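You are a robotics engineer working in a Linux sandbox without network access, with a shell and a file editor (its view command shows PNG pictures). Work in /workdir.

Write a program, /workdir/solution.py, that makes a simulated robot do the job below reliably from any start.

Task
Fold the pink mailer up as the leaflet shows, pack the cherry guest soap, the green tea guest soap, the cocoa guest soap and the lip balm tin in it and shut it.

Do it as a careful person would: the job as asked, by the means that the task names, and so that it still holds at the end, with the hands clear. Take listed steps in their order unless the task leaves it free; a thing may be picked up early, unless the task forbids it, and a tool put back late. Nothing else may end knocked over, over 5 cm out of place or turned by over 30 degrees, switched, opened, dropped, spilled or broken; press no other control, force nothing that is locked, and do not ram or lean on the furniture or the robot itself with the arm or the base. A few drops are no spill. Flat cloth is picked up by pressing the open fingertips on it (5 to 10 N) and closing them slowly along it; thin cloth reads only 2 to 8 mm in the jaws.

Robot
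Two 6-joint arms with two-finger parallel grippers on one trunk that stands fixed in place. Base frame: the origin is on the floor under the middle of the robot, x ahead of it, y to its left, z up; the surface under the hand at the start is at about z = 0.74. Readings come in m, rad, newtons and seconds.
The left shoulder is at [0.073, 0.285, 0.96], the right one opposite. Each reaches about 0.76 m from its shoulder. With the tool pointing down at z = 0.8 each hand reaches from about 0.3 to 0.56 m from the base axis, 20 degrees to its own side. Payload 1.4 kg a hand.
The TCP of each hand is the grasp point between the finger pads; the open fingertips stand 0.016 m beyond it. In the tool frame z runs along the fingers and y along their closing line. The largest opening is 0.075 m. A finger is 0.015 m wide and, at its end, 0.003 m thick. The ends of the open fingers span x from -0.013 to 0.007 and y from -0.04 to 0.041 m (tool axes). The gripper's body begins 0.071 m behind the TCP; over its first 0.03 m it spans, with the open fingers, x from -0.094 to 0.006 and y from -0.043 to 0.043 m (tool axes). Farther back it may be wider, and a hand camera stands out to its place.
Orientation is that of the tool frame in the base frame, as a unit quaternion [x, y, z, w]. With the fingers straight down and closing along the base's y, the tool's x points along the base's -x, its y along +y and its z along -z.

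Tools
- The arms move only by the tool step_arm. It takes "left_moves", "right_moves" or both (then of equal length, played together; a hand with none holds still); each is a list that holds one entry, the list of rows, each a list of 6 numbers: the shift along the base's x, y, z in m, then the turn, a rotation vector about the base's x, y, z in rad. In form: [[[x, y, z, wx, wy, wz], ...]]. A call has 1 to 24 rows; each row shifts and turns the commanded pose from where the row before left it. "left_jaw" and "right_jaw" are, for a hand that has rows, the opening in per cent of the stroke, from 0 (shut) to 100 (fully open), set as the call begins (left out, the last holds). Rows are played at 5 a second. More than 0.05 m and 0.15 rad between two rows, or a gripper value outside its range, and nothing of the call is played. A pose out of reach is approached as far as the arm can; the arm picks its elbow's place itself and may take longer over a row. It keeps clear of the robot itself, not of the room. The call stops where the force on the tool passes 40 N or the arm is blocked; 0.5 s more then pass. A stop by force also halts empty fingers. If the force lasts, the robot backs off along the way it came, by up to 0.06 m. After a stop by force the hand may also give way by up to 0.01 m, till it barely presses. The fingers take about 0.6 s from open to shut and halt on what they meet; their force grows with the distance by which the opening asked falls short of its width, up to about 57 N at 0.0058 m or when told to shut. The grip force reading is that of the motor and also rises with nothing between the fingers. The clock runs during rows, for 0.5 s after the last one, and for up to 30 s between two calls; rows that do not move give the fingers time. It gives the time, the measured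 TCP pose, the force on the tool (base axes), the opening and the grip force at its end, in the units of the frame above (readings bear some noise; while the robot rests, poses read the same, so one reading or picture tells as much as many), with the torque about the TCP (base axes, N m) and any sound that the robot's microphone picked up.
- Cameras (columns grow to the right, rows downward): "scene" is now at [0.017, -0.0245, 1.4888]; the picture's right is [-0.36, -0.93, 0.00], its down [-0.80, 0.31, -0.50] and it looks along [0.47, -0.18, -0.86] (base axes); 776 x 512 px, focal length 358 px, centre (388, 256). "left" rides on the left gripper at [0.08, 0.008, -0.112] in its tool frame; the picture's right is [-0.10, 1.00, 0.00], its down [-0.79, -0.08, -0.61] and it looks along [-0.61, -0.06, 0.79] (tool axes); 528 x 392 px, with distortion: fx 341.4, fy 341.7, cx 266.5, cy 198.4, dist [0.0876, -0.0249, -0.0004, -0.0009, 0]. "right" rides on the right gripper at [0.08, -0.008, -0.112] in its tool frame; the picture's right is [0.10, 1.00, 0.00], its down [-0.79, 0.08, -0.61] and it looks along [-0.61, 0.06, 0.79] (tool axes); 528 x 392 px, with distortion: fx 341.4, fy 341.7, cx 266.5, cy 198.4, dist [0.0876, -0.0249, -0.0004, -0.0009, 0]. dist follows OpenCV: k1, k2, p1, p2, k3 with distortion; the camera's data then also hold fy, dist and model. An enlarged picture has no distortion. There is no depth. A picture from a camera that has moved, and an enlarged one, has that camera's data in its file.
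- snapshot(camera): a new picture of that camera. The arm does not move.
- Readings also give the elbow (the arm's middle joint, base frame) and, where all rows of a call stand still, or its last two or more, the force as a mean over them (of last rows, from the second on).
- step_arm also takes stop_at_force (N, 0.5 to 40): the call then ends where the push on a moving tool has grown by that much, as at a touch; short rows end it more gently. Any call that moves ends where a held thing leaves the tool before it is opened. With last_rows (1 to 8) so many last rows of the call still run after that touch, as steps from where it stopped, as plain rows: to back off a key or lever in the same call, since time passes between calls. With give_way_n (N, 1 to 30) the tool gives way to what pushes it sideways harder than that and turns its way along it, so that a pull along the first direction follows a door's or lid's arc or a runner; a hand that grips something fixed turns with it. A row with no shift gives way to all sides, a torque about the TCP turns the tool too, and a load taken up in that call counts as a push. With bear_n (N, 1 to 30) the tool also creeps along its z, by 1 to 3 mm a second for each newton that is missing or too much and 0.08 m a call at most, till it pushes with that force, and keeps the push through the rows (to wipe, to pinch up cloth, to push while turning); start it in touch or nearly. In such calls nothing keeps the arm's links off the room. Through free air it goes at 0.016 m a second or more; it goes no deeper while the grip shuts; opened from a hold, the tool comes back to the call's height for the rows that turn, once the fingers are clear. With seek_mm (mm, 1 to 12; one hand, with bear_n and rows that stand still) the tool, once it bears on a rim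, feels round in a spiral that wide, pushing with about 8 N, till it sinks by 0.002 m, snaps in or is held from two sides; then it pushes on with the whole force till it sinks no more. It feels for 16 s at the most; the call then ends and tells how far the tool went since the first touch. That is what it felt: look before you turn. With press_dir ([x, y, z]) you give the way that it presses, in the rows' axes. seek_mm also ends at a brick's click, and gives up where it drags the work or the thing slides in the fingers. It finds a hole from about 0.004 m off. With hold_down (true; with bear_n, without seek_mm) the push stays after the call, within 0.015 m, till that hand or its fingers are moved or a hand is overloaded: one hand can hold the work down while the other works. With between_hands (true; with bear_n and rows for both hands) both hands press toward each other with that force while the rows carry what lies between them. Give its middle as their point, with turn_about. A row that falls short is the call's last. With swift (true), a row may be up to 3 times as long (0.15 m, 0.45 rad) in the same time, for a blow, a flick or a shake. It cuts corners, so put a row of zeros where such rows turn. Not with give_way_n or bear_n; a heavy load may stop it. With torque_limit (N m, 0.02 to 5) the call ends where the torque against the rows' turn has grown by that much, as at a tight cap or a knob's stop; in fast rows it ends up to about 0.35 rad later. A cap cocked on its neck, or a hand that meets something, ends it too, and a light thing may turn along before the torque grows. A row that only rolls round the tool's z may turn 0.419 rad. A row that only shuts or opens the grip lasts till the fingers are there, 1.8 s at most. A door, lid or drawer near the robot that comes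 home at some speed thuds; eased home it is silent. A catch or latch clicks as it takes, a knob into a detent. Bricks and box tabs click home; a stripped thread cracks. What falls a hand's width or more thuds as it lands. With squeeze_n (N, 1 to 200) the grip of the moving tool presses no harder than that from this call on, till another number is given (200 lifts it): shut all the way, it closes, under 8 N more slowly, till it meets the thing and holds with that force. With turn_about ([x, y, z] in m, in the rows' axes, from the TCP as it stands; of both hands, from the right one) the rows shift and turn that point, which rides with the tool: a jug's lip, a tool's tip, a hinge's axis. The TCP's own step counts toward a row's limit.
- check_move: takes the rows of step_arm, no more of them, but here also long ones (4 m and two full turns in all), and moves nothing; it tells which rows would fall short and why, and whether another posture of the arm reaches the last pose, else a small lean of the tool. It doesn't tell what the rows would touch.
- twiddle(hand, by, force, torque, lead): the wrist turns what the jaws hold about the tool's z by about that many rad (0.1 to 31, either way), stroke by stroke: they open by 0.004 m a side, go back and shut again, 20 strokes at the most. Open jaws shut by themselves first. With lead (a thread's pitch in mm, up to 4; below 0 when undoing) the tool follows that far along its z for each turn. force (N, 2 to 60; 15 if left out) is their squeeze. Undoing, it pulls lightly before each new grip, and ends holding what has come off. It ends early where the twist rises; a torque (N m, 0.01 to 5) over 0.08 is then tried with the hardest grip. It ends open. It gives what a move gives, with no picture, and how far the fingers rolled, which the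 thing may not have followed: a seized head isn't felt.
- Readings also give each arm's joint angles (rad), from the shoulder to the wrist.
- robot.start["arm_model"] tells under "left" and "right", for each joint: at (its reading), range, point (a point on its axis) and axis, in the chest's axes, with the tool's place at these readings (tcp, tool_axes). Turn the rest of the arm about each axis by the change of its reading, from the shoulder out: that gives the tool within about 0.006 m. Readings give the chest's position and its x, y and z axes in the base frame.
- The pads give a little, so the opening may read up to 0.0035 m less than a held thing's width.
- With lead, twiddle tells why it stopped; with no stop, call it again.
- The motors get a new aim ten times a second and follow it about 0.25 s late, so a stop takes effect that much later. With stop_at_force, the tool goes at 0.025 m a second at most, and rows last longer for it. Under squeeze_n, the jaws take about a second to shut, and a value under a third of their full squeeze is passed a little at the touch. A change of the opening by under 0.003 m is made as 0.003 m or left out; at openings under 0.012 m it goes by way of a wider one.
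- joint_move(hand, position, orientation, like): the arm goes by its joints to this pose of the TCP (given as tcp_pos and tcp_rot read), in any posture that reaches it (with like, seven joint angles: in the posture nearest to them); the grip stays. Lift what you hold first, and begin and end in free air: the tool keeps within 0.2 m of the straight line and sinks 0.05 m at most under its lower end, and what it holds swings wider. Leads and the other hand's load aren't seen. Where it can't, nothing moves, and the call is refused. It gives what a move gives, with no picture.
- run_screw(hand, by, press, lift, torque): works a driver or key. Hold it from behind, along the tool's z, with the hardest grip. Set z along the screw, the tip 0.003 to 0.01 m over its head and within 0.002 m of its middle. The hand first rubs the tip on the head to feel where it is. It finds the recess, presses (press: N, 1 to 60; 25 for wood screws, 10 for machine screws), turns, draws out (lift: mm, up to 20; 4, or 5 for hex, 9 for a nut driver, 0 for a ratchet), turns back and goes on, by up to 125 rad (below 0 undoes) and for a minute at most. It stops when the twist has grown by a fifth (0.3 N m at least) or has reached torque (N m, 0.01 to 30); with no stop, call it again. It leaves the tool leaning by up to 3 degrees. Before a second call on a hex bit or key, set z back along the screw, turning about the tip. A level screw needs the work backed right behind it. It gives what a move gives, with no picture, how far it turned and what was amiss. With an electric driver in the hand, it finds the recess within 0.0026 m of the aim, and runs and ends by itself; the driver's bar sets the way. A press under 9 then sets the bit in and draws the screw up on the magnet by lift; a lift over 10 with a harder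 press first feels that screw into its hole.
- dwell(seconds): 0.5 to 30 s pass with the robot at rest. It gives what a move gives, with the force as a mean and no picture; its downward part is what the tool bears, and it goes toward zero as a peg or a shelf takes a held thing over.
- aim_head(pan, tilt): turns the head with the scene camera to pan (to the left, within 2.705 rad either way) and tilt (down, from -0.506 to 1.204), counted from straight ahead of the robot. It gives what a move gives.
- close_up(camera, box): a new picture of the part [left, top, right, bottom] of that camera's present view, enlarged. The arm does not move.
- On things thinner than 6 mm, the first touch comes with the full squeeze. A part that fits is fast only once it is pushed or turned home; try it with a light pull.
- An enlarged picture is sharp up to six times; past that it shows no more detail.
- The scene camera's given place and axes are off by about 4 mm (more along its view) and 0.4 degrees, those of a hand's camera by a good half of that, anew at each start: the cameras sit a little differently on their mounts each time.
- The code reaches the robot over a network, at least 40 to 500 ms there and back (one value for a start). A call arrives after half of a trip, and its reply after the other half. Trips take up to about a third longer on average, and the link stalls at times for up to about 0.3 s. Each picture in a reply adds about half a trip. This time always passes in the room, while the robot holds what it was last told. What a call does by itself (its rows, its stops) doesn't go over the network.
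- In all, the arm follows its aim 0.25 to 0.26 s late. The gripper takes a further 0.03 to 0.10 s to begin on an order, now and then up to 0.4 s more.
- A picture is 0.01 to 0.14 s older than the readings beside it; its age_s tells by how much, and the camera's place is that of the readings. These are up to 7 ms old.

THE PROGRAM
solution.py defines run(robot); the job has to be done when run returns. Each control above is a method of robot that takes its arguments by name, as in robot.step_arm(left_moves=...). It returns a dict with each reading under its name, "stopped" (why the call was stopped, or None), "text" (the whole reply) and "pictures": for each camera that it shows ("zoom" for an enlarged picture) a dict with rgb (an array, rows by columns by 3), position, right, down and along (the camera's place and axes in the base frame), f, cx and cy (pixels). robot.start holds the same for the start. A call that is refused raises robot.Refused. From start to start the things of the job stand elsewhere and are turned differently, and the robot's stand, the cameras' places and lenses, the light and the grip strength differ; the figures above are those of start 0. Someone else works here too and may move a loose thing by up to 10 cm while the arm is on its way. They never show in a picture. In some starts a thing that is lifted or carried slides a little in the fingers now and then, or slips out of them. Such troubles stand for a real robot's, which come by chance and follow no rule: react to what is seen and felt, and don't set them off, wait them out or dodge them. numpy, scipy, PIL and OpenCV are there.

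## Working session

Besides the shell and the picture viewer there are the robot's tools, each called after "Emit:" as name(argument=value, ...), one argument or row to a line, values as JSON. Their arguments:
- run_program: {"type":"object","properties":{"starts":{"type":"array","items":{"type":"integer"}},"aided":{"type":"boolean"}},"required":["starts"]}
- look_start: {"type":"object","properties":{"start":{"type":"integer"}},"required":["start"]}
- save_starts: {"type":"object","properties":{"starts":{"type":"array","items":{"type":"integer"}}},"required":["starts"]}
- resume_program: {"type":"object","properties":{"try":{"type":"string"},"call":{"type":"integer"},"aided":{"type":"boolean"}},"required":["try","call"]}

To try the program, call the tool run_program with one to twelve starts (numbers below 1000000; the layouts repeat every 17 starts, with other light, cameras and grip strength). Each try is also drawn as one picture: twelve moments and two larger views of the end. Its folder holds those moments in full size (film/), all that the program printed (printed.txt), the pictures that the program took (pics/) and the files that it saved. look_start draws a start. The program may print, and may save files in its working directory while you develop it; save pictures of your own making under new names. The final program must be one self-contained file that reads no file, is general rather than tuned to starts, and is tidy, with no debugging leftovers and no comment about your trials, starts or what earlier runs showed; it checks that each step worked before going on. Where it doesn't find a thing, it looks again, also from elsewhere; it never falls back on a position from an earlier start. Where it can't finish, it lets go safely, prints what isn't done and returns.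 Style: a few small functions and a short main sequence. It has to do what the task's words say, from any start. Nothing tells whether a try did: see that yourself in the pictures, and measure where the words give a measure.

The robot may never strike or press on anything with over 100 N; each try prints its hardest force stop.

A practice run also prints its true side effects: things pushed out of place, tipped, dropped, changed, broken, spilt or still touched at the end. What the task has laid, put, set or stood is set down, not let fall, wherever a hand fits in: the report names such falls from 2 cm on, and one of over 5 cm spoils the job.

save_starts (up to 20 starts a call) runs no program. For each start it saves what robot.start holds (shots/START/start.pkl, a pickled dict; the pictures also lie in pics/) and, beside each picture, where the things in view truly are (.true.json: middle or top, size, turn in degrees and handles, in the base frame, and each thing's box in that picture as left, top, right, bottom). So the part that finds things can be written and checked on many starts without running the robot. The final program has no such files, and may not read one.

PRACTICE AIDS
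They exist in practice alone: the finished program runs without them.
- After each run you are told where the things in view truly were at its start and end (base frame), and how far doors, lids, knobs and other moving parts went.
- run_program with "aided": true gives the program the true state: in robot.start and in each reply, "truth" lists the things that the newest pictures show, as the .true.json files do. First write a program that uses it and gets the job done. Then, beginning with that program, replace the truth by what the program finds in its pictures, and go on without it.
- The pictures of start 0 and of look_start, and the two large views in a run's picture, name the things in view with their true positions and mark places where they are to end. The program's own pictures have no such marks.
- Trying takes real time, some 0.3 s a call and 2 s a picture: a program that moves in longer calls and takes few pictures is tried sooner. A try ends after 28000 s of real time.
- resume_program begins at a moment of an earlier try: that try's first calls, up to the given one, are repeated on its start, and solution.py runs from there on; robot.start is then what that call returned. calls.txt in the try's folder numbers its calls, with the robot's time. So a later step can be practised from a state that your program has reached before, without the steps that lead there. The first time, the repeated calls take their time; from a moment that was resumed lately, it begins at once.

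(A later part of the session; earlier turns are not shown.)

```bash
cd /workdir && cat src/d_eye.py src/f_sight.py
```

```text
class Shape:
    """A thing made of flat convex parts: their planes, which of these show its colour, and points along their edges."""

    def __init__(self, outlines, height, creases=None):
        self.planes, self.coloured, rows = [], [], []
        for k, outline in enumerate(outlines):
            planes = prism(outline, 0, height, 0.2)
            folds = [(abs(planes @ [*at, 0, 1]) < 2) & (abs(planes[:, :3] @ axis) < 0.01)
                     for at, axis in creases[k]] if creases else [True]
            self.planes.append(planes)
            self.coloured.append(np.any(folds, 0) | (planes[:, 2] != 0))
            corners = hull(outline, 0.2)
            for a, b in zip(corners, np.roll(corners, -1, 0)):
                count = int(norm(b - a) / (7 if creases else 3)) + 1
                rows += [(k, *a + (b - a) * (i + 0.5) / count, z, *unit(b - a), 0) for i in range(count) for z in (0, height)]
        rows = np.array(rows)
        self.owner, self.points, self.tangents = rows[:, 0].astype(int), rows[:, 1:4], rows[:, 4:]

    def edges(self, parts):
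        R = parts[self.owner, :3, :3]
        return np.einsum("nij,nj->ni", R, self.points) + parts[self.owner, :3, 3], np.einsum("nij,nj->ni", R, self.tangents)

    def cast(self, parts, rays):
        """For rays from the origin: how many times their length they go to meet the thing, and whether it shows its colour."""
        depth, coloured = np.full(len(rays), np.inf), np.zeros(len(rays), bool)
        for planes, faces, T in zip(self.planes, self.coloured, parts):
            planes = np.float32(planes @ inv(T))
            slope = planes[:, :3] @ np.float32(rays.T) + 1e-9
            t = -planes[:, 3:] / slope
            entry = np.where(slope < 0, t, 0)
            near = entry.max(0)
            hit = (near < np.where(slope > 0, t, np.inf).min(0)) & (near < depth)
            depth[hit], coloured[hit] = near[hit], faces[entry[:, hit].argmax(0)]
        return depth, coloured


MAILER = Shape([panel[3] for panel in PANELS.values()], CARD,
               [[(at, axis) for other, (parent, at, axis, _) in PANELS.items() if parent and name in (other, parent)]
                for name in PANELS])


def panels(M, angles):
    return np.array(list(frames(M, angles).values()))


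def camera_pose(picture):
    u, _, vt = np.linalg.svd(np.array([picture["right"], picture["down"], picture["along"]], float).T)
    return pose(np.array(picture["position"]) * 1000, u @ vt)


class View:
    """A picture without distortion, its camera's place C, its colours, and where the robot is not in the way."""

    def __init__(self, picture, C, balls):
        self.picture, self.C, self.balls = picture, C, balls
        self.f, self.centre = picture["f"], np.array([picture["cx"], picture["cy"]])
        logs = np.log(cv2.GaussianBlur(np.float32(picture["rgb"]), (0, 0), 0.8) + 10)
        red, blue = logs[..., 0] - logs[..., 1], logs[..., 2] - logs[..., 1]
        wood = (red > 0.08) & (red < 0.45) & (blue < -0.2) & (red + blue > -0.3)
        usual = np.median(np.r_[np.c_[red[wood], blue[wood], logs[..., 1][wood]][::17], [(0.21, -0.35, 5)]], 0)
        self.red, self.blue, self.light = red - float(usual[0] - 0.21), blue - float(usual[1] + 0.35), logs[..., 1] - float(usual[2])
        self.pink = ramp(self.red + self.blue, -0.05, 0.29) * ramp(self.red - self.blue, -0.05, 0.05)
        self.wood = np.float32((abs(self.red - 0.23) < 0.12) & (self.blue < -0.23) & (abs(self.red + self.blue + 0.14) < 0.13))
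        dark = np.uint8((self.light < -0.45) & (self.red < 0.16) & (self.red + self.blue < 0.15))
        size = int(4 * self.f * C[2, 2] / (TABLE - C[2, 3])) + 3
        hidden = cv2.morphologyEx(dark, cv2.MORPH_OPEN, np.ones((size, size)))
        for centre, radius in zip(apply(inv(C), balls[:, :3]), balls[:, 3]):
            if centre[2] > radius + 0.5 * norm(centre[:2]):
                cv2.circle(hidden, np.int32(self.pixels(centre)), int(self.f * radius * norm(centre) / centre[2] ** 2), 1, -1)
        self.clear = np.float32(1 - cv2.dilate(hidden, np.ones((7, 7))))

    def pixels(self, points):
        return points[..., :2] / np.maximum(points[..., 2:], 1) * self.f + self.centre

    def sample(self, image, points):
        """The image's values where these points (rows by columns, in the camera's frame) show; zero outside."""
        return cv2.remap(image, np.float32(self.pixels(points) - 0.5), None, cv2.INTER_LINEAR)

    def cover(self, M, angles):
        """The part of the picture that the mailer covers."""
        mask = np.zeros(self.pink.shape, np.uint8)
        for name, T in frames(inv(self.C) @ M, angles).items():
            corners = apply(T, [(*corner, CARD / 2) for corner in PANELS[name][3]])
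            if corners[:, 2].min() > 20:
                cv2.fillPoly(mask, [np.int32(self.pixels(corners))], 1)
        return mask

    def match(self, shape, image, parts, reach):
        """Looks for the edges of the thing's colour near where they should be, with the parts given in the camera's frame.
        Returns the edge points found, the planes of sight through their finds, and how many should have been seen."""
        points, along = shape.edges(parts)
        seen = np.flatnonzero(self.sample(self.clear, points[None])[0] > 0.99)
        across = unit(np.cross(points[seen], along[seen]))
        (near, left), (far, right) = (shape.cast(parts, points[seen] + s * across) for s in (-0.4, 0.4))
        keep = (left != right) & (np.minimum(near, far) > 1 - 5 / norm(points[seen]))
        seen, across = seen[keep], (across * np.where(left, 1, -1)[:, None])[keep]
        if len(seen) < 10:
            return seen[:0], across[:0], 0
        s = np.arange(-30, 31) * max(reach / 20, 0.5 * np.median(points[seen, 2]) / self.f, 0.3)
        line = points[seen, None] + across[:, None] * s[:, None]
        values, clear, s = self.sample(image, line), self.sample(self.clear, line) > 0.99, s[3:-3]
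        fall = (values[:, :-6] - values[:, 6:]) * (clear[:, :-6] & clear[:, 6:])
        best = np.argmax(fall * np.exp(-0.5 * (s / reach) ** 2), 1)
        peak = fall[np.arange(len(best)), best]
        weight = np.maximum(fall - 0.5 * peak[:, None], 1e-9) * (abs(np.arange(len(s)) - best[:, None]) < 6)
        offset = weight @ s / weight.sum(1)
        good = (peak > 0.4) & (abs(offset) < 2 * reach)
        sight = unit(np.cross(points[seen] + across * offset[:, None], along[seen]))
        return seen[good], sight[good], len(seen)


def fit(shape, views, images, place, spread, reaches):
    """The numbers x for which the thing's parts, at place(x), lie on the edges in the pictures; x is expected within spread.
    Also returns the covariance of x, how many edge points fit, and their share of those that should be seen."""
    x, spread = np.zeros(len(spread)), np.array(spread, float)
    for reach in reaches:
        found = [view.match(shape, image, inv(view.C) @ place(x), reach) for view, image in zip(views, images)]

        def misfit(x):
            points = shape.edges(place(x))[0]
            return np.concatenate([(apply(inv(view.C), points[k]) * sight).sum(1) for view, (k, sight, _) in zip(views, found)])

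        r, step = misfit(x), 0 * x
        J = np.array([(misfit(x + d) - r) / d.sum() for d in np.diag(spread / 1000)]).T
        for softness in (2, 1, 0.5, 0.35, 0.3):
            weighted = J.T / (1 + ((r + J @ step) / (reach * softness)) ** 2) / reach ** 2
            covariance = np.linalg.inv(weighted @ J + np.diag(spread ** -2))
            step = -covariance @ (weighted @ r + x / spread ** 2)
        x += step
    count = (abs(r + J @ step) < 0.75 * reaches[-1]).sum()
    return x, covariance, count, count / max(sum(f[2] for f in found), 1)


def seek(score, M, reach, turn, step, turn_step):
    """The place along the table near M with the best score, by grids that grow finer."""
    for _ in range(3):
        shifts = np.arange(-(reach // step), reach // step + 1) * step
        places = M @ slide(*grid(shifts, shifts, np.arange(-(turn // turn_step), turn // turn_step + 1) * turn_step).T)
        scores = np.concatenate([score(np.float32(places[i:i + 2000])) for i in range(0, len(places), 2000)])
        M, reach, turn, step, turn_step = places[scores.argmax()], step, min(turn, turn_step), step / 2.5, turn_step / 2.5
    return M, scores.max()


def seek_mailer(views, M, angles, reach, turn):
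    """The place near M where the mailer covers what is pink and leaves the wood around it bare."""
    marks = []
    for view in views:
        rays = apply(inv(view.C) @ M, grid(np.arange(-190, 380, 22), np.arange(-286, 287, 22), [0]))
        depth = MAILER.cast(inv(view.C) @ panels(M, angles), rays)[0]
        marks.append((apply(inv(M) @ view.C, rays * np.minimum(depth, 1)[:, None]), np.where(depth < 2, 1, -1),
                      (np.float32(view.pink > 0.7) * (view.red < 0.5) - view.wood) * view.clear))
    return seek(lambda places: sum(view.sample(image, apply(inv(view.C) @ places, points)) @ signs
                                   for view, (points, signs, image) in zip(views, marks)), M, reach, turn, 25, 10)


# Spread of an arm's errors: six joint offsets, the camera's mount, the shift and the tilt of the arm's foot.
ERRORS = np.array([0.02, 0.01, 0.015, 0.045, 0.045, 0.045, 2.5, 2.5, 2.5, 0.004, 0.004, 0.004, 9, 9, 6, 0.008, 0.008])


def look(rig, hand=None, around=None):
    """A new view: all that a hand's camera sees, or the scene camera's picture, or its part around these points."""
    camera = hand.name if hand else "scene"
    first = rig.robot.start["pictures"][camera]
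    size = np.array(first["rgb"].shape[1::-1])
    low, high = np.zeros(2), size
    if around is not None:
        points = apply(inv(rig.scene), around)
        pixels, rim = points[:, :2] / points[:, 2:] * first["f"] + [first["cx"], first["cy"]], 70 * first["f"] / points[:, 2].mean()
        low, high = np.clip(pixels.min(0) - rim, 0, size - 80), np.clip(pixels.max(0) + rim, 80, size)
    picture = rig.robot.close_up(camera=camera, box=[int(k) for k in (*low, *high)])["pictures"]["zoom"]
    if hand:
        hand.q = joints(camera, camera_pose(picture) @ inv(hand.mount))
    return View(picture, hand.camera() if hand else rig.scene, np.concatenate([h.body() for h in rig.hands.values()]))


def overview(rig):
    return look(rig, around=MAILER.edges(panels(rig.M, rig.angles))[0])


def viewpoints(hand, targets, distance):
    """Joint angles with plenty of room from which the hand's camera sees one of the targets above its fingers."""
    sight = ANY_WAY @ hand.mount[:3, :3] @ [0, -0.2, 0.98]
    ways, sight = ANY_WAY[sight[:, 2] < -0.6], sight[sight[:, 2] < -0.6]
    q = hand.solve(pose(np.array(targets)[:, None] - distance * sight - ways @ hand.mount[:3, 3], ways)).reshape(-1, 6)
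    q = q[((q > LOW + 0.25) & (q < HIGH - 0.25)).all(1)]
    return q[(hand.room(q, 75, {}, touching=False) > [0, 45, 90, 45, 50]).all(1) & (hand.balls(q, 75)[..., 0].max(1) < 560)]


def unlike(q, start, count):
    """So many of these joint angles, as unlike each other as can be, in a short order from start."""
    chosen = [start]
    for _ in range(min(count, len(q))):
        chosen.append(q[norm((q[:, None] - chosen) * [1, 1, 1, 1, 1.3, 0.7]).min(1).argmax()])
    order = [chosen.pop(0)]
    while chosen:
        order.append(chosen.pop(abs(np.array(chosen) - order[-1]).max(1).argmin()))
    return order[1:]


def view_from(hand, target, distance=360, avoid=()):
    """Takes the hand's camera to a near place from which the other arm does not hide the target, and looks."""
    q = viewpoints(hand, [target], distance)
    require(len(q), f"the {hand.name} hand finds no place to look from")
    line, others = hand.camera(q)[:, None, :3, 3] - target, hand.mate.body()
    along = np.clip(((others[:, :3] - target) * line).sum(-1) / distance ** 2, 0.25, 1)
    hidden = ramp((norm(target + along[..., None] * line - others[:, :3]) - others[:, 3]).min(1), 90, 0)
    cost = 3 * hidden + 0.4 * abs(q - hand.q).max(1) - line[:, 0, 2] / distance + sum(3 * ramp(norm(q - a), 1.5, 0) for a in avoid)
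    hand.travel(q[cost.argmin()])
    return look(hand.rig, hand)


def place_camera(view, M, spread, sure):
    """Where a camera truly is as seen from the flat mailer at M, with the covariance; nothing if the view is poor."""
    near = M if sure else seek_mailer([view], M, {}, 50, 10)[0]
    x, covariance, count, share = fit(MAILER, [view], [view.pink], lambda x: panels(view.C @ inv(view.C @ nudge(x)) @ near, {}),
                                      np.repeat(spread, 3), (24, 16, 10, 6, 3, 2, 2)[2 * sure:])
    return (inv(near) @ view.C @ nudge(x), covariance) if count > 70 and share > 0.55 else ()


def fit_errors(rig, sights):
    """Sets the arms' errors and the mailer's place so that they explain where the hands' cameras were found."""
    hands = list(rig.hands.values())

    def misfit(x):
        M, errors, out = rig.M @ slide(*x[34:]), dict(zip(hands, x[:34].reshape(2, 17) * ERRORS)), [x[:34], x[34:] / 50]
        for hand, q, found, covariance in sights:
            weight = np.linalg.cholesky(np.linalg.inv(covariance + np.diag([0.7] * 3 + [0.0012] * 3) ** 2)).T
            out.append(weight @ gap(np.eye(4), inv(M @ found) @ hand.camera(q, errors[hand])))
        return np.concatenate(out)

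    x = np.r_[hands[0].errors / ERRORS, hands[1].errors / ERRORS, ZERO]
    result = least_squares(misfit, x, loss="soft_l1", f_scale=3, max_nfev=12, ftol=1e-3)
    rig.M = rig.M @ slide(*result.x[34:])
    hands[0].errors, hands[1].errors = result.x[:34].reshape(2, 17) * ERRORS
    return np.sqrt(np.mean(result.fun[37:] ** 2))


def calibrate(rig, hand, sights):
    """Shows the flat mailer to a hand's camera from many sides, and then the table beside it. Returns the pictures."""
    side, shots = SIDE[hand.name] * Y, []
    for targets, count in ((apply(rig.M, [ZERO, 80 * X, 70 * side]), 8), ([rig.M[:3, 3] + 60 * X + 300 * side], 2)):
        for q in unlike(viewpoints(hand, targets, 360), hand.q, count):
            hand.travel(q)
            view = look(rig, hand)
            shots.append((hand, hand.q, view.picture, view.balls))
            if found := place_camera(view, rig.M, (20, 0.07), False):
                sights.append((hand, hand.q, *found))
                fit_errors(rig, sights)
    hand.park()
    return shots


def survey(rig):
    """Finds the flat mailer, measures the errors of the arms and of the scene camera on it, and maps the table."""
    hands, sights = list(rig.hands.values()), []
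    views = [look(rig, hand) for hand in hands]
    for hand in hands:
        hand.errors = np.zeros(17)
        hand.park()
    rig.M = seek_mailer(views + [look(rig)], rig.M, {}, 250, 60)[0]
    before = overview(rig)
    shots = calibrate(rig, hands[0], sights) + calibrate(rig, hands[1], sights)
    after = overview(rig)
    for _ in range(2):
        sights = [(hand, q, *found) for hand, q, picture, balls in shots
                  if (found := place_camera(View(picture, hand.camera(q), balls), rig.M, (20, 0.07), True))]
        require(all(sum(s[0] is hand for s in sights) > 4 for hand in hands), "the mailer is not seen well")
        misfit = fit_errors(rig, sights)
    require(misfit < 2.5, "the views of the mailer do not agree")
    found = [place_camera(view, rig.M, (12, 0.012), False) for view in (before, after)]
    require(all(found) and norm(gap(inv(found[0][0]), inv(found[1][0]))[:3]) < 5, "the mailer does not lie where it lay")
    rig.scene = rig.M @ found[1][0]
    for hand, q, picture, balls in shots:
        rig.ground.add(View(picture, hand.camera(q), balls), rig.M)
    rig.ground.add(look(rig), rig.M)
    rig.ground.settle()


def track(rig, views, loose={}):
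    """Brings the mailer's place and angles up to date; loose names creases that may be far off, and by how much."""
    names, tries = list(PANELS)[1:], []
    weights = [(2 * v.pink - 1) * v.clear * (norm(v.C[:3, 3] - rig.M[:3, 3]) / v.f) ** 2 for v in views]
    for wide in (False, True):
        M, angles = seek_mailer(views, rig.M, rig.angles, 125, 30)[0] if wide else rig.M, dict(rig.angles)
        for name, doubt in loose.items():
            angles[name] = max(angles.get(name, 0) + np.linspace(-2, 2, 21) * doubt, key=lambda a: sum(
                (v.cover(M, {**angles, name: a}) * w).sum() for v, w in zip(views, weights)) - 80 * ((a - angles.get(name, 0)) / doubt) ** 2)
        first = np.array([angles.get(name, 0.0) for name in names])
        spread = [6 if name in loose else 2.5 if abs(a) > 5 else 0.7 for name, a in zip(names, first)]
        x, _, count, share = fit(MAILER, views, [v.pink for v in views],
                                 lambda x: panels(M @ slide(*x[:3]), dict(zip(names, first + x[3:]))),
                                 [8, 8, 3, *spread], (14, 9, 6, 4, 3, 3))
        tries.append((count, share, M @ slide(*x[:3]), dict(zip(names, first + x[3:]))))
        if share > 0.6:
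            break
    count, share, M, angles = max(tries, key=lambda t: t[0])
    if count > 50 and share > 0.35:
        rig.M, rig.angles = M, angles
    return count > 50 and share > 0.35


def inspect(hand, **loose):
    """Has a good look at the mailer with this free hand and the scene camera; again from elsewhere if need be."""
    rig, tried = hand.rig, []
    for _ in range(3):
        view = view_from(hand, apply(rig.M, [10, 30 * SIDE[hand.name], 40]), avoid=tried)
        if track(rig, [view, overview(rig)], {hand.own(name): doubt for name, doubt in loose.items()}):
            return
        tried.append(hand.q)
    raise Trouble("the mailer is not found")


def arrive(hand, k):
    """Takes the hand to a key in free air, and makes sure there that the mailer still stands where it stood."""
    rig = hand.rig
    for _ in range(3):
        hand.travel(hand.posture(k.T), k.jaw)
        before = rig.M
        if not track(rig, [look(rig, hand), overview(rig)]):
            inspect(hand)
        elif norm(gap(before, rig.M) * [1, 1, 1, 150, 150, 150]) < 10:
            return
    raise Trouble("the mailer does not stay in its place")
```

```bash
cd /workdir && cat src/g_moves.py src/h_walls.py
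```

```text
# Corners of the two shut fingers, and the ways in which a hand may press down with them.
FINGERS = np.array([(x, side * y, z) for z, back, y in ((0, -6, 3), (-10, -14, 4), (-20, -23, 5.5), (-30, -31, 7), (-42, -41, 11))
                    for x in (back, 6) for side in (1, -1)])
PALM = np.array([6.0, 0, -87])
PRESSING = ANY_WAY[ANY_WAY[:, 2, 2] < -0.63][::2]


def under(hand, names, spot, push, off=0, **state):
    """Every way to lay the shut fingers against the outer face of a panel (and those level with it), with a cost for each."""
    T = hand.panel(names[0], **state)
    ways = T[:3, :3].T @ ANY_WAY
    points = [*spot, 0] + FINGERS @ ways.transpose(0, 2, 1)
    sides = [PRISMS.get("left_" + name, PRISMS.get(name))[:8] for name in names]
    within = np.min([(points[..., :2] @ planes[:, :2].T + planes[:, 3]).max(-1) for planes in sides], 0) < 2
    depth = np.where(within, points[..., 2], 0).max(1) + off
    k = key(apply(T, [*spot, 0] - np.outer(depth, Z)), ANY_WAY, push * T[:3, 2], **state)
    return k, np.where(ways[:, 2, 2] > -0.72, depth / 40, 99)


def sweep(hand, stages, **options):
    """One key of each stage, so that the hand has room all along and turns little."""
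    ways, total, last = None, None, None
    for k, cost in stages:
        q = hand.posture(k.T)
        some = np.flatnonzero((np.minimum(q - LOW, HIGH - q).min(1) > 0.08) & (cost < 99))
        require(len(some), f"the {hand.name} hand does not reach there")
        q = q[some]
        cost = cost[some] + worry(hand.room(q, k.jaw, k.state, **options))
        if ways is None:
            ways, total = some[:, None], cost
        else:
            steps = 1.5 * ((q * q).sum(1)[:, None] + (last * last).sum(1) - 2 * q @ last.T) + total
            ways, total = np.c_[ways[steps.argmin(1)], some], cost + steps.min(1)
        last = q
    return [k._replace(T=k.T[i]) for (k, _), i in zip(stages, ways[total.argmin()])]


def push_round(hand, name, stages, seconds):
    """Folds a small flap by pushing from behind, holds it so that the crease sets, and goes back the same way."""
    keys = sweep(hand, [(backed(stages[0][0], 35), stages[0][1]), *stages])
    arrive(hand, keys[0])
    hand.do(*keys[1:], step=20, rest=5 * seconds)
    require(norm(hand.push()) < 9, f"the {hand.own(name)} does not fold")
    hand.do(*map(backed, keys[-2:2:-1]), backed(keys[3], 30, 35))
    hand.expect(**{name: 0.56 * keys[-1].state[name]})


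def touch_down(hand, k):
    """Sets the fingertips down gently, from just above the key."""
    hand.do(backed(k, up=9), keep=0.5)
    hand.do(k._replace(force=-4 * Z), step=4, turn=0.02)


def pinch(spot, heading, flip):
    """Poses in the flat drawing that hold the card by its faces, the fingers pointing along heading."""
    along = turns(2, np.radians(heading)) @ X
    across = np.multiply.outer(flip, Z)
    return pose(np.insert(np.float64(spot), 2, CARD / 2, -1), np.stack([np.cross(across, along), across, along], -1))


def carry(hand, force=ZERO, torque=ZERO, point=ZERO, **state):
    """The key in which the hand has its panel when the creases stand so."""
    return Key(hand.panel(hand.held, **state) @ hand.grip, np.asarray(force, float), point, np.asarray(torque, float), 3, state)


def note_grip(hand, name, **state):
    """Checks that the fingers are shut on the card, and notes where they have it."""
    require(0.8 < hand.opening < 4.5, f"the {hand.name} hand does not hold the {name} panel")
    T = inv(hand.panel(name, **state)) @ hand.place()
    hand.held, hand.grip = name, pinch(T[:2, 3], azimuth(T[:3, 2]), np.sign(T[2, 1]))
    return hand.grip


def take(hand, name, grips, states=({},), cost=0):
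    """Takes a standing panel by its faces, with that one of the grips that leaves most room in all the states."""
    keys = [Key(hand.panel(name, **state) @ grips, ZERO, ZERO, ZERO, 3, state) for state in states]
    keys = hand.choose([backed(keys[0], 48)._replace(jaw=45), *keys], cost, skip=[name, PANELS[name][0]])[0]
    arrive(hand, keys[0])
    hand.do(keys[1], step=20)
    hand.go(jaw=0, rest=2, squeeze_n=200)
    note_grip(hand, name, **states[0])


def best_place(rig, jobs, effort=0.3):
    """Where on the table the mailer leaves the hands most room for these (hand, key) jobs and can be slid to; and the cost."""
    x, y, yaw = rig.M[0, 3], rig.M[1, 3], azimuth(rig.M[:3, 0])
    moves = grid(np.arange(-120, 200, 15), np.arange(-120, 121, 15), np.arange(-42, 43, 6))
    moves = moves[(abs(x + moves[:, 0] - 410) < 100) & (abs(yaw + moves[:, 2]) < 46) | ~moves.any(1)]
    cost = 0.006 * norm(moves * [1, 1, 2.5]) + effort * moves.any(1)
    rim = MAILER.edges(panels(np.eye(4), rig.angles))[0][::7]
    now = rig.ground.gap(apply(rig.M, rim)).min()
    for part in (0.33, 0.67, 1):
        places = pose(TABLE * Z) @ slide(*([x, y, yaw] + part * moves).T)
        cost += 0.4 * np.maximum(min(22, now + 12 * (part == 1)) - rig.ground.gap(apply(places, rim)).min(1), 0)
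    cost += 0.4 * np.maximum(rig.ground.edge + 15 - apply(places, [(-64, 100, 0), (-64, -100, 0)])[..., 0].min(1), 0)
    places, cost = places[cost.argsort()[:1500]], np.sort(cost)[:1500]
    for hand in dict(jobs):
        keys = [k for h, k in jobs if h is hand]
        mates = [(hand.mate.posture(carry(hand.mate).T, places), 3)] if hand.mate.held else ()
        rooms = [hand.room(hand.posture(k.T, places), k.jaw, mates=mates) for k in keys]
        cost += worry(np.min(rooms, 0))
        tips = apply(places @ hand.mirror, [k.T[:3, 3] for k in keys])
        cost += 0.4 * np.where(tips[..., 2] < TABLE + 5, np.maximum(rig.ground.edge + 20 - tips[..., 0], 0), 0).max(1)
    return places[cost.argmin()], cost.min()


def drag(rig, goal):
    """Draws the flat mailer toward the goal, with a fingertip of each hand pressed on it; it follows about half the way."""
    hands, keys = list(rig.hands.values()), {}
    for hand in hands:
        k = key((30, 125, 2), PRESSING, -4 * Z)
        there = k._replace(T=hand.local(goal) @ k.T)
        keys[hand] = hand.choose([k, there], 4 * abs(PRESSING[:, 1, 2] + 0.2), mates=())[0][0]
    for hand in hands:
        arrive(hand, backed(keys[hand], up=30))
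    for hand in hands:
        touch_down(hand, keys[hand])
    for hand, k in keys.items():
        keys[hand] = k._replace(T=hand.place(), force=k.force + 2 * unit(apply(hand.local(goal), k.T[:3, 3]) - k.T[:3, 3]))
    rig.play({hand: [hand.command(k, M) for M in between(rig.M, goal, 8)] for hand, k in keys.items()}, rest=1)
    rig.M = between(rig.M, goal, 2)[0]
    for hand in hands:
        hand.withdraw(up=40)
    if not track(rig, [*(look(rig, hand) for hand in hands), overview(rig)]):
        inspect(hands[0])


def press_down(hand, **options):
    hand.bear(carry(hand, -12 * Z, point=0.6 * PALM * (hand.held == "base")), **options)


def shift(hand, goal):
    """Slides the mailer by the wall that the hand holds."""
    if not np.allclose(goal, hand.rig.M):
        hand.go(*[hand.command(carry(hand, -2 * Z), M) for M in between(hand.rig.M, goal, 6)], step=18)
        hand.rig.M = goal


def tipped(hand, **state):
    """The key in which the hand has the box tipped toward its own side."""
    return carry(hand, 0.5 * Z, -50 * X, roll=-13, lift=0 if hand.angle("top") > 60 else 28, **state)


def hold_box(hand, jobs, **loose):
    """Has the hand slide the box that it holds to the best place for the other hand's jobs, and press it down there."""
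    shift(hand, best_place(hand.rig, jobs(hand.mate))[0])
    press_down(hand)
    inspect(hand.mate, **loose)
    hand.grip = hand.place() if hand.held == "base" else note_grip(hand, hand.held)


# A finger gets under the flat front wall so: it butts against the edge with one corner of its tip, then rolls over onto
# the other corner and leans, which wedges the edge up. The floor then swings up while the other hand pins the back wall.
EDGE, LEAD, TRAIL, BUTT = np.array([(-127, 50, 0), (-6, -37.5, 0), (6, -37.5, 0), (6.3, 0, -2)])
SWUNG = dict(swing=72, back=72, front=-3)


def prying(yaw, roll, lean):
    return rot(Y, -lean) @ rot(X, -roll) @ tool(yaw - 90)


def butt_keys():
    return [key(EDGE + [u, 0, z], prying(8, 0, 9), force, LEAD, jaw=75)
            for u, z, force in ((-12, 25, ZERO), (-12, 8, ZERO), (-9, -1, -3 * Z), (0, -1, BUTT))]


def wedge_keys(corner):
    return [key(corner, prying(*way), part * BUTT, TRAIL, jaw=75) for *way, part in ((8, 20, 9, 1), (-3, 28, 34, 1), (0, 28, 40, 0.8))]


def swing_keys():
    return [key(apply(frames(np.eye(4), dict(swing=b, front=f))["front"], EDGE + [0, 4, 1]), prying(0, 25, lean),
                rot(Y, b) @ [push, 0, 1.3], [0, -jaw / 2, -depth], jaw=jaw, swing=b, back=b, front=f)
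            for b, f, depth, lean, jaw, push in ((8, 3, 8, 40, 75, 3), (16, 5, 12, 40, 75, 3), (30, 8, 25, 40, 75, 2),
                                                 (44, 8, 38, 38, 25, 1), (44, 8, 38, 38, 3, 0))]


def entry_keys():
    return [butt_keys()[3], wedge_keys(EDGE + 12 * Y)[2], *swing_keys()[1:4]]


def front_jobs(hand):
    held = [Key(hand.panel("front", **state) @ pinch((-96, 41), -23, 1), ZERO, ZERO, ZERO, 3, {})
            for state in (SWUNG, dict(front=48), dict(front=90))]
    return [(hand, k) for k in entry_keys() + held] + \
           [(hand.mate, key(p, tilt(0, *way))) for p, way in (((98, -40, 3), (8, 32)), ((140, 105, 65), (5, 55)))]


def lay_out(rig):
    """Slides the flat mailer to where a hand gets under its front wall best; returns that hand."""
    for _ in range(8):
        cost, goal, hand = min(((*best_place(rig, front_jobs(hand), 1.0)[::-1], hand) for hand in rig.hands.values()), key=lambda c: c[0])
        if np.allclose(goal, rig.M):
            break
        drag(rig, goal)
    return hand


def pin_back_wall(hand):
    mate, spots = hand.mate, np.array([(98, v, 2) for v in (-50, -30, -10)])
    k = key(np.repeat(spots, len(PRESSING), 0), np.tile(PRESSING, (3, 1, 1)), [-3, 0, -15])
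    k = hand.choose([k, k._replace(state=SWUNG)], np.repeat([0, 0.5, 1], len(PRESSING)),
                    mates=[(mate.posture(e.T), e.jaw) for e in entry_keys()])[0][0]
    arrive(hand, backed(k, up=30))
    touch_down(hand, k)
    hand.bear(k._replace(T=hand.place(), force=-14 * Z), step=8, turn=0.06)


def take_front_wall(hand):
    hover, low, down, butt = butt_keys()
    hand.park()
    pin_back_wall(hand.mate)
    arrive(hand, hover)
    hand.do(low, keep=0.5)
    hand.do(down, step=5, turn=0.03)
    hand.do(butt, step=8, turn=0.06)
    hand.do(*wedge_keys(apply(hand.place(), TRAIL)), turn=0.11)
    *swing, narrow, shut = swing_keys()
    hand.do(*swing, step=20)
    hand.do(narrow, jaw=25, step=20)
    hand.do(shut, jaw=0, rest=2, squeeze_n=200)
    hand.expect(swing=47, back=47, front=6)
    note_grip(hand, "front")


def break_back_crease(hand):
    """Swings the floor further up while the other hand pins the back wall, then lays it down with the front wall half up."""
    hand.do(*[carry(hand, rot(Y, b) @ [1, 0, 1], swing=b, front=SWUNG["front"]) for b in (60, SWUNG["swing"])], step=20, rest=10)
    hand.expect(**SWUNG)
    hand.mate.withdraw(back=70)
    hand.mate.park()
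    hand.do(*[carry(hand, -Z, 150 * Y, swing=b, front=f) for b, f in ((55, 8), (35, 22), (15, 38))])
    hand.do(carry(hand, -4 * Z, 200 * Y, swing=0, front=48), step=15)
    hand.expect(swing=0, back=26, front=48)


def behind_lid(hand, *stages):
    """Keys that push the lid from behind, for stages of a spot on it, a force, a distance and the back wall's angle.
    The first is in free air."""
    stages = [under(hand, ["lid", "wing"], spot, push, off, back=back, lid=1.5 * push) for spot, push, off, back in stages]
    return sweep(hand, [(k, 3 * cost) for k, cost in [(backed(stages[0][0], 70), stages[0][1]), *stages]])


def lid_jobs(hand):
    return [(hand, key((135, 95, 68), tilt(0, -10, 65))), (hand, key((75, 80, 95), tilt(0, -10, 45))),
            (hand.mate, carry(hand.mate)), (hand.mate, tipped(hand.mate, front=38))]


def raise_back_wall(hand):
    """Gets behind the lid while the other hand tips the box, overfolds the back wall and waits for its crease to set."""
    mate = hand.mate
    hold_box(mate, lid_jobs, back=10)
    first = max(hand.angle("back") - 5, 42)
    outside, beneath, *keys, returning, clear = behind_lid(
        hand, ((160, 92), 0, 0, first), ((156, 82), 1, 0, first + 20), ((154, 76), 2, 0, max(85, first + 30)), ((154, 72), 2.5, 0, 115),
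        ((152, 68), 3, 0, 142), ((160, 80), 0, 10, 110), ((170, 100), 0, 25, 84))
    arrive(hand, backed(outside, 15))
    mate.bear(tipped(mate, front=38))
    hand.do(outside, beneath)
    press_down(mate, step=15)
    hand.do(*keys, step=20, rest=30)
    hand.do(returning, clear)
    hand.expect(back=78, lid=0)


def raise_front_wall(hand):
    hand.bearing = None
    hand.do(*[carry(hand, -4 * Z, 250 * Y, front=f) for f in (65, 80, 91)])
    hand.expect(front=90)
    hand.do(carry(hand, -2 * Z))
```

```bash
cd /workdir && cat src/i_sides.py src/z_main.py dev.py mock.py mocksum.sh last.sh solution.py
```

```text
FRONT_GRIPS = grid([-100], [30, 45], [-45, -35, -25, -15], [1, -1])
FRONT_GRIPS = pinch(FRONT_GRIPS[:, :2], *FRONT_GRIPS[:, 2:].T)
PROP = key((-29, 100, 66), tilt(0, 50), ZERO, PALM, jaw=50)


def flap_keys():
    """The shut fingers slide in under the side flap, stand its outer wall up, and climb to its inner wall."""
    return [key((u, v, z), tilt(0, pitch, lean), [0, -push, 0]) for u, v, z, pitch, lean, push in (
        (-15, 252, 42, 8, 52, 0), (-15, 195, 32, 8, 52, 0), (-15, 168, 32, 10, 52, 1), (-12, 146, 37, 14, 50, 1.5),
        (-5, 125, 46, 22, 46, 1.5), (5, 106, 50, 28, 40, 2), (12, 110, 100, 42, 12, 1))]


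def straddle(u, v, z, jaw, pitch=50, lean=0, force=ZERO):
    """Fingers on either side of the side wall, the inner fingertip at u, v, z."""
    return key((u, v, z), tilt(0, pitch, lean), force, [0, -jaw / 2, 0], jaw=jaw)


def roll_keys():
    return [straddle(u, v, z, 75, 48, 0, [0, -inward, -down]) for u, v, z, inward, down in (
        (20, 92, 103, 3, 1), (20, 73, 90, 2, 3), (20, 62, 80, 1, 4), (20, 54, 65, 0, 3), (40, 54, 52, 0, 2))]


def close_keys():
    return [straddle(42, v, z, jaw) for v, z, jaw in ((60, 38, 66), (64, 31, 56), (70, 26, 44), (77, 23, 33), (94, 22, 12))]


def prop_jobs(hand):
    return [(hand, PROP), (hand, key((75, 144, 26), tilt(0, 0, 50))), (hand.mate, carry(hand.mate)),
            (hand.mate, key((120, 110, 100), tilt(0, 5, 45)))]


def side_jobs(hand):
    keys = [*flap_keys()[:2], *flap_keys()[3::2], roll_keys()[0], roll_keys()[3], close_keys()[-1]]
    return [(hand, k) for k in keys] + [(hand.mate, k) for k in (carry(hand.mate), tipped(hand.mate))]


def fold_ear(hand, name, end):
    """Pushes an ear round and beyond, so that it stays square. A back wall that is not held gives way meanwhile."""
    first, back = hand.angle(name), hand.angle("back")
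    give = end > 0 and hand.mate.held == "front"
    stages = [under(hand, [name], (end * (64 + height), 99.8 + out), push, off, **{name: angle, "back": back + give * more})
              for angle, height, out, push, off, more in (
                  (first, 26, 44, 0, 9, 0), (first + 20, 25, 44, 2, 0, 5), (max(55, first + 30), 24, 44, 2, 0, 8),
                  (max(85, first + 40), 24, 44, 2, 0, 6), (122, 20, 44, 1.5, 0, -3), (156, 18, 42, 1.5, 0, -13))]
    push_round(hand, name, stages, 3)


def fold_ears(hand):
    for name, end in (("front_ear", -1), ("back_ear", 1)):
        if hand.angle(name) < 79:
            fold_ear(hand, name, end)


def keep_hold(hand):
    """The hand has clamped a side of the box, and holds it from now on."""
    hand.held, hand.grip = "base", hand.place()
    press_down(hand)


def prop_walls(hand):
    """Holds front and back wall square with one hand: its palm keeps the front ear down, and its fingers clamp the back ear
    while the other hand pushes the lid upright."""
    mate = hand.mate
    arrive(hand, backed(PROP, up=70))
    hand.do(backed(PROP, up=10), step=20)
    hand.do(backed(PROP, up=4), keep=1, step=8)
    hand.bear(PROP._replace(force=-14 * Z), step=8, turn=0.05)
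    mate.withdraw(jaw=30, back=55)
    inspect(mate, back=10)
    outside, behind, upright, clear = behind_lid(mate, ((172, 106), 0, 12, mate.angle("back")), ((185, 102), 1.2, 0, 91), ((185, 112), 0, 25, 90))
    arrive(mate, outside)
    mate.do(behind, upright, step=20, rest=1)
    hand.go(jaw=0, rest=4, squeeze_n=200)
    mate.do(clear, backed(clear, 50))
    hand.expect(back=90, front=90, back_ear=90, front_ear=90)
    inspect(mate, back=8, front=8)
    require(1 < hand.opening < 5 and min(hand.angle("back"), hand.angle("front")) > 84, "the walls do not stand square")
    keep_hold(hand)


def raise_flap(hand):
    """The other hand tips the box so that the fingers get under the side flap."""
    mate, (outside, beneath, *keys) = hand.mate, flap_keys()
    arrive(hand, backed(outside, up=15))
    mate.bear(tipped(mate))
    hand.do(outside, beneath)
    press_down(mate, step=15)
    for k in keys:
        hand.do(k, step=15)
    hand.do(straddle(12, 111, 102, 75, 45, 5), jaw=75)
    hand.expect(outer=84, top=3, inner=3)
    track(hand.rig, [look(hand.rig, hand), overview(hand.rig)], {hand.own("outer"): 25})
    require(hand.angle("outer") > 60, f"the {hand.name} flap does not come up")


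def roll_over(hand):
    for k in roll_keys():
        hand.do(k, step=10)
    require(hand.place()[2, 3] < 63, f"the {hand.name} inner wall does not roll over")
    *keys, last = close_keys()
    for k in keys:
        hand.do(k, keep=1, jaw=k.jaw, step=8)
    hand.do(last, keep=0.5, jaw=last.jaw, step=6, rest=3, squeeze_n=200)


def lock(hand):
    """With the double wall squeezed just shut, the palm presses on its top until the tabs click into their slots."""
    for squeeze in (10, 9, 12, 8):
        hand.go(hand.q, jaw=0, rest=6, squeeze_n=squeeze)
        if hand.opening < 10.5 and hand.squeeze < 26:
            break
        hand.go(jaw=15, rest=2, squeeze_n=200)
    require(hand.opening > 6, f"the {hand.name} wall is not between the fingers")
    T, heard = hand.place(), ""
    q = hand.posture(about(T[:3, 3], rot(Y, -2)) @ T)
    for down, up in ((15, 3), (25, 6), (35, 10)):
        hand.go(hand.leaning(q, -down * Z, PALM) + hand.leaning(q, up * Z) - q, step=4, turn=0.03, rest=1)
        heard += hand.rig.reply.get("heard") or ""
    hand.go(hand.q)
    require("click" in heard, f"the tabs of the {hand.name} wall do not click in")
    hand.expect(outer=90, top=88, inner=92, front_ear=90, back_ear=90, front=88, back=88)


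def fold_side(hand):
    """Folds one side while the other hand holds the box; then this hand holds it."""
    hold_box(hand.mate, side_jobs)
    fold_ears(hand)
    raise_flap(hand)
    roll_over(hand)
    lock(hand)
    hand.go(jaw=0, rest=2, squeeze_n=200)
    keep_hold(hand)
    hand.mate.withdraw(jaw=40, up=75)


def fold_box(rig):
    hand = lay_out(rig)
    take_front_wall(hand)
    break_back_crease(hand)
    raise_back_wall(hand.mate)
    raise_front_wall(hand)
    hold_box(hand, prop_jobs, back=10)
    fold_ears(hand.mate)
    prop_walls(hand.mate)
    fold_side(hand)
    fold_side(hand.mate)
    hand.mate.withdraw(jaw=40, up=75)
import glob,pickle,os,copy,time,sys,traceback,inspect as _ins
for _f in sorted(glob.glob('/workdir/src/*.py')): exec(compile(open(_f).read(),_f,'exec'))
np.set_printoptions(precision=1,suppress=True,linewidth=220)
SN={'front':'F','back':'B','lid':'L','tuck':'T'}
for _h in SIDE:
    for _a,_b in (('outer','o'),('top','t'),('inner','i'),('front_ear','fe'),('back_ear','be'),('wing','w')): SN[f'{_h}_{_a}']=_h[0]+_b
def tname(n):
    n=n[12:].replace(' wall','').replace('lid wing','wing'); return 'tuck' if 'tuck' in n else n.replace(' ','_')
def xyy(M): return np.array([M[0,3],M[1,3],azimuth(M[:3,0])])
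def iv(v): return '['+' '.join(f'{x:.0f}' for x in v)+']'
class D: film=(); when=lambda who:True; log=sys.stdout; n=0; rig=None; seen={}; shown={}; mt=None; lastmt=None; items={}; t0=time.time(); gauge=np.zeros(3); states={}
def P(*a): print(*a,file=D.log,flush=True)
def caller():
    fr=[f.name for f in traceback.extract_stack() if '/src/' in f.filename and f.name not in ('send','play','go','do','bear','<lambda>','<listcomp>')]
    return '/'.join(fr[-2:])
def truth(r):
    for t in r.get('truth') or []:
        if t['name']=='pink mailer': D.mt=(round(t['centre'][0]*1e3),round(t['centre'][1]*1e3),round(t['yaw']+90),round(t['tilt']))
        elif 'now' in t: D.seen[tname(t['name'])]=t['now']
        elif ('soap' in t['name'] or 'tin' in t['name'] or 'board' in t['name']) and 'centre' in t and 'goal' not in t['name']: D.items[t['name']]=(*np.round(np.array(t['centre'])*1e3),t['yaw']+90,t['tilt'])
def changes():
    c={k:v for k,v in D.seen.items() if abs(v-D.shown.get(k,0))>1.4}; D.shown.update(c)
    o=' '.join(f'{SN.get(k,k)}={v:.0f}' for k,v in c.items())
    if D.mt and (D.lastmt is None or max(abs(np.array(D.mt)-D.lastmt))>1): o+=f' M{iv(D.mt)}'; D.lastmt=D.mt
    for k,v in D.items.items():
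        if k in D.shown and max(abs(np.array(v)-D.shown[k]))>3: o+=f' {k[:5]}{iv(v)}'; D.shown[k]=v
        D.shown.setdefault(k,v)
    return o
class Spy:
    def __init__(s,robot): s.robot,s.start,s.Refused=robot,robot.start,robot.Refused; truth(s.start)
    def __getattr__(s,k):
        def f(**kw):
            D.n+=1; r=getattr(s.robot,k)(**kw); truth(r); return r
        return f
_send=Rig.send
def shot(s,cams=None):
    for cam in cams or D.film:
        if cam=='scene':
            first=s.robot.start['pictures']['scene']; p=apply(inv(s.scene)@s.M,grid([-130,260],[-230,230],[0,170])); px=p[:,:2]/p[:,2:]*first['f']+[first['cx'],first['cy']]
            size=np.array(first['rgb'].shape[1::-1]); box=[*np.clip(px.min(0),0,size-80),*np.clip(px.max(0),80,size)]
        else: box=[0,0,528,392]
        n=D.n; cv2.imwrite(f'f{n:03d}{cam[0]}.png',s.robot.close_up(camera=cam,box=[int(k) for k in box])['pictures']['zoom']['rgb'][...,::-1])
def send(s,aims,**kw):
    r=_send(s,aims,**kw); c=changes(); who=caller()
    if 'travel' in who and not c and not r: return r
    if r and 'left the tool' not in r:
        P('   STOPPED',*[f'{h.name[0]} q{iv(np.degrees(h.q))} aim{iv(np.degrees(p[-1]))}' for h,p in aims.items()],[k for k in s.reply if ' ' in k and len(k)>20])
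        if 'reach' in r:
            h,p=next(iter(aims.items())); A,B=chain(h.name,np.array([h.q,p[-1]]))[6]@TCP
            P('   CHECK',s.robot.check_move(**{h.name+'_moves':[[(gap(A,B)/[1000,1000,1000,1,1,1]).tolist()]]})['text'][:400].replace('\n',' '))
    o=f'{D.n} {who} '
    for i,h in enumerate(aims):
        F=(h.push()@(s.M@h.mirror)[:3,:3])
        if i==0 or h.bearing is None: o+=f"{h.name[0]}{iv(h.place()[:3,3])}P{iv(F)}"+(f"w{h.opening:.1f}/{h.squeeze:.0f} " if 1<h.opening<72 else ' ')
    P(o+c+(f' STOP {r[:200]}' if r else '')+(f" [{s.reply['heard']}]" if s.reply.get('heard') else ''))
    lag=max(abs(h.aim-h.q).max() for h in s.hands.values())
    if lag>0.16: P(f'   LAG {lag:.2f}')
    if D.film and D.when(who): shot(s)
    return r
Rig.send=send
_track=track
def track(rig,views,loose={}):
    global fit
    f0=fit; res=[]
    def spyfit(*a): r=f0(*a); res.append(f'{r[2]}/{r[3]:.2f}'); return r
    fit=spyfit; before=xyy(rig.M)
    try: ok=_track(rig,views,loose)
    finally: fit=f0
    err=xyy(rig.M)-np.array(D.mt[:3])-D.gauge if D.mt else 0
    bad=' '.join(f'{SN[k]}{rig.angles.get(k,0):.0f}({v:.0f})' for k,v in D.seen.items() if abs(rig.angles.get(k,0)-v)>5 or k in loose)
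    P(f'{D.n} track {"" if ok else "FAIL"}',*res,'moved',iv(xyy(rig.M)-before),'err',err,bad,changes())
    pickle.dump((before,rig.M,rig.angles,dict(D.seen),D.mt,D.gauge,loose,[(v.picture,v.C,v.balls) for v in views]),open(f'track{D.n:03d}.pkl','wb'))
    return ok
_choose=Hand.choose
def ways(h,k):
    R=k.T[:3,:3]; return f"{np.degrees(np.arccos(-R[2,2])):.0f}>{azimuth(R[:,2]):.0f}"
def choose(s,keys,cost=0,**kw):
    r=_choose(s,keys,cost,**kw); m=np.min([s.room(s.posture(k.T),k.jaw,k.state,**kw) for k in r[0]],0)
    P(f'   choose {s.name[0]} {caller()} {r[2]:.1f}',ways(s,r[0][0]),iv(m)); return r
Hand.choose=choose
_sweep=sweep
def sweep(h,stages,**kw):
    ks=_sweep(h,stages,**kw); P('   sweep',h.name[0],*[ways(h,k) for k in ks],iv(np.min([h.room(h.posture(k.T),k.jaw,k.state,**kw) for k in ks],0))); return ks
_best=best_place
def best_place(rig,jobs,*a,**kw):
    M,c=_best(rig,jobs,*a,**kw)
    P('   place',jobs[0][0].name[0],iv(xyy(rig.M)),'->',iv(xyy(M)),f'{c:.1f}',*[iv(np.min([h.room(h.posture(k.T,M),k.jaw,mates=()) for g,k in jobs if g is h],0)[:4]) for h in dict(jobs)],f'rim {rig.ground.gap(apply(M,MAILER.edges(panels(np.eye(4),rig.angles))[0])).min():.0f}'); return M,c
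def snapshot(rig):
    return copy.deepcopy(({k:v for k,v in vars(rig).items() if k not in ('robot','reply','hands','ground')},vars(rig.ground),{n:{k:v for k,v in vars(h).items() if k not in ('rig','radii')} for n,h in rig.hands.items()},D.gauge))
def restore(rig,st):
    vars(rig).update(st[0]); vars(rig.ground).update(st[1]); D.gauge=st[3]
    for n,h in rig.hands.items(): vars(h).update(st[2][n]); h.read(rig.reply)
def mark(rig,name):
    D.states[D.n]=snapshot(rig); pickle.dump(D.states,open('states.pkl','wb')); P(f'=== {D.n} {name} t={rig.reply["clock"]:.0f} real={time.time()-D.t0:.0f}')
def marked(name):
    f=globals()[name]
    def g(a,*b,**kw):
        rig=a if isinstance(a,Rig) else a.rig; mark(rig,name+('' if a is rig else ' '+a.name)); return f(a,*b,**kw)
    globals()[name]=g
_survey=survey
def survey(rig):
    log=D.log; D.log=open('survey.txt','a')
    try: _survey(rig)
    finally: D.log=log
    D.gauge=xyy(rig.M)-D.mt[:3] if D.mt else D.gauge; P('gauge',D.gauge,'edge',rig.ground.edge)
    cv2.imwrite('ground.png',np.uint8(np.clip(np.dstack([rig.ground.distances[0]*4+40*(rig.ground.distances[0]>0),rig.ground.distances[1]*4+40*(rig.ground.distances[1]>0),rig.ground.seen[0]*20]),0,255))[::-1,::-1])
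for _n in 'survey lay_out take_front_wall break_back_crease raise_back_wall raise_front_wall hold_box fold_ear prop_walls raise_flap roll_over lock pack fold_wing fold_tuck shut_lid'.split():
    if _n in globals(): marked(_n)
def session(robot,steps,resume=None):
    D.log=open('log.txt','w'); spy=Spy(robot)
    if resume:
        f=f'/workdir/runs/{resume[0]}/start.pkl'
        spy.start={**robot.start,'pictures':pickle.load(open(f if os.path.exists(f) else f'/workdir/shots/{resume[0].split("start")[1]}/start.pkl','rb'))['pictures']}
    pickle.dump(spy.start,open('start.pkl','wb')); rig=D.rig=Rig(spy)
    if resume: D.n=resume[1]; restore(rig,pickle.load(open(f'/workdir/runs/{resume[0]}/states.pkl','rb'))[resume[1]])
    try:
        steps(rig); mark(rig,'END')
    except Exception as e:
        P('FAILED',repr(e),'' if isinstance(e,Trouble) else traceback.format_exc()[-900:],' '.join(f.name for f in traceback.extract_tb(e.__traceback__) if '/src/' in f.filename)); mark(rig,'FAILED')
exec(open('/workdir/dev.py').read())
from lay import L
class Mock:
    class Refused(Exception): pass
    def __init__(s,n):
        s.start=pickle.load(open(f'/workdir/shots/{n}/start.pkl','rb')); s.r=dict(s.start); s.r['stopped']=None
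        s.T={h:pose(s.r[h+'_tcp_pos'],Rotation.from_quat(s.r[h+'_tcp_rot']).as_matrix()) for h in SIDE}
    def step_arm(s,**kw):
        r=s.r=dict(s.r); k=3 if kw.get('swift') else 1; assert len({len(kw[h+'_moves'][0]) for h in SIDE if h+'_moves' in kw})==1
        for h in SIDE:
            if h+'_moves' not in kw: continue
            rows=np.array(kw[h+'_moves'][0]); assert len(rows)<=24 and norm(rows[:,:3]).max()<.05*k and norm(rows[:,3:]).max()<.15*k,rows
            for w in rows: s.T[h]=pose(s.T[h][:3,3]+w[:3],spin(w[3:])@s.T[h][:3,:3])
            r[h+'_tcp_pos']=s.T[h][:3,3]; r[h+'_tcp_rot']=Rotation.from_matrix(s.T[h][:3,:3]).as_quat()
            if h+'_jaw' in kw: r[h+'_width']=max(kw[h+'_jaw']*.00075,.009 if 'lock' in caller() else .002)
        r['clock']+=len(rows)*.2+.8; r['heard']='click' if 'lock' in caller() else None; return r
def world(n):
    os.makedirs('/tmp/off',exist_ok=True); os.chdir('/tmp/off')
    rig=Rig(Spy(Mock(n))); T=L[n]; t=T['pink mailer']; rig.M=pose([*np.array(t['centre'][:2])*1e3,740],rot(Z,t['yaw']+90))
    g=rig.ground; g.seen[:]=1; g.bare[:]=1; C=g.CELLS
    edge=MAILER.edges(panels(rig.M,{}))[0][:,0].min()-30; g.bare[:,C[...,0]<edge]=0
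    for a,b in (('cherry guest soap','green tea guest soap'),('cocoa guest soap','lip balm tin')):
        if a in T and b in T:
            B=pose((np.array(T[a]['centre'])+T[b]['centre'])*500,rot(Z,T[a]['yaw']+90)); p=apply(inv(B),C); g.bare[0][(abs(p[...,0])<103)&(abs(p[...,1])<43)]=0
    g.bare[:,(C[...,0]>rig.M[0,3]+300)&(C[...,1]>rig.M[1,3]+230)]=0; g.settle()
    rig.true={k:pose(np.array(v['centre'])*1e3,rot(Z,v['yaw']+90)) for k,v in T.items() if 'soap' in k or 'tin' in k}
    return rig
look=lambda *a,**k:None
def track(rig,v,loose={}): rig.reply['clock']+=.8; return True
_lean=Arm.leaning
def leaning(s,q,*a,**k):
    r=_lean(s,q,*a,**k)
    if q.ndim>1: return r
    if (r<LOW).any() or (r>HIGH).any(): P('   ! leaned out of range',caller(),np.degrees(np.minimum(r-LOW,HIGH-r)))
    return q
Arm.leaning=leaning
def send(s,aims,**kw):
    r=_send(s,aims,**kw)
    for h,path in aims.items():
        m=h.room(np.array(path),h.opening).min(0)
        if (m<[3,8,3,2,10]).any(): P('   ! tight',h.name,caller(),iv(m))
    return r
Rig.send=send
def mark(rig,name): pass
if __name__=='__main__':
    quiet=len(sys.argv)>3
    if quiet: Hand.choose=_choose; sweep=_sweep
    for n in map(int,sys.argv[1:]):
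        rig=world(n); P('#####',n); t0=time.time()
        try:
            for h in rig.hands.values(): h.park()
            for step in MOCK if 'MOCK' in globals() else (fold_box,): step(rig)
        except Trouble as e: P('FAILED',e,' '.join(f.name for f in traceback.extract_tb(e.__traceback__)))
        P(f'   sim {rig.reply["clock"]:.0f} cpu {time.time()-t0:.1f}')
python3 mock.py "$@" 2>&1 | python3 -c "
import sys,re
out=[]
for l in sys.stdin:
    if l.startswith('#####'): print(' '.join(out)); out=[l.strip()[6:]+':']; drags=0
    elif 'place' in l:
        m=re.search(r'place (.) (\[.*?\]) -> (\[.*?\]) (\S+)',l); out.append(f'{m[1]}{float(m[4]):.0f}')
    elif '!' in l: out.append(re.sub(r'\s+',' ',l.strip())[2:70])
    elif 'FAILED' in l or 'Error' in l or 'File' in l: out.append(l.strip()[:200])
    elif ' sim ' in l: out.append(l.split()[1]+'s')
print(' '.join(out))
"
d=${D:-$(ls -d runs/* | sort | tail -1)}; echo $d; cut -c1-230 $d/log.txt; f=$(ls $d/f[0-9]*.png 2>/dev/null); [ -n "$f" ] && python3 mont.py m ${1:-3} ${2:-520} $f
exec(open('/workdir/dev.py').read())
def see(rig,tag):
    overview(rig); P('  see',tag,f"t={rig.reply['clock']:.0f}",{k:round(D.seen[k],1) for k in ('back','lid','right_back_ear')})
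def nudge_lid(hand):
    first=hand.angle('back')
    stages=[under(hand,["lid","wing"],spot,push,off,back=back) for spot,push,off,back in (((170,108),0,12,first),((170,104),1,0,94),((170,112),0,25,85))]
    outside,*keys,clear=sweep(hand,[(backed(stages[0][0],50),stages[0][1]),*stages])
    arrive(hand,outside); hand.do(*keys,step=20,rest=2); see(hand.rig,'pushed'); hand.do(clear,backed(clear,50)); hand.expect(back=82)
def steps(rig):
    hand=rig.hands['right']
    do=Hand.do
    def do2(s,*k,**kw): do(s,*k,**kw); see(rig,'ear')
    Hand.do=do2
    fold_ear(hand,'back_ear',1); Hand.do=do
    inspect(hand,back=10); see(rig,'after ear')
    nudge_lid(hand); see(rig,'nudged')
    for i in range(2): rig.robot.dwell(seconds=6); see(rig,'wait')
    mark(rig,'flap')
    raise_flap(hand); see(rig,'flap'); roll_over(hand); see(rig,'rolled'); lock(hand); hand.park(); see(rig,'end')
def run(robot): session(robot, steps, resume=('124_start0',130))
```

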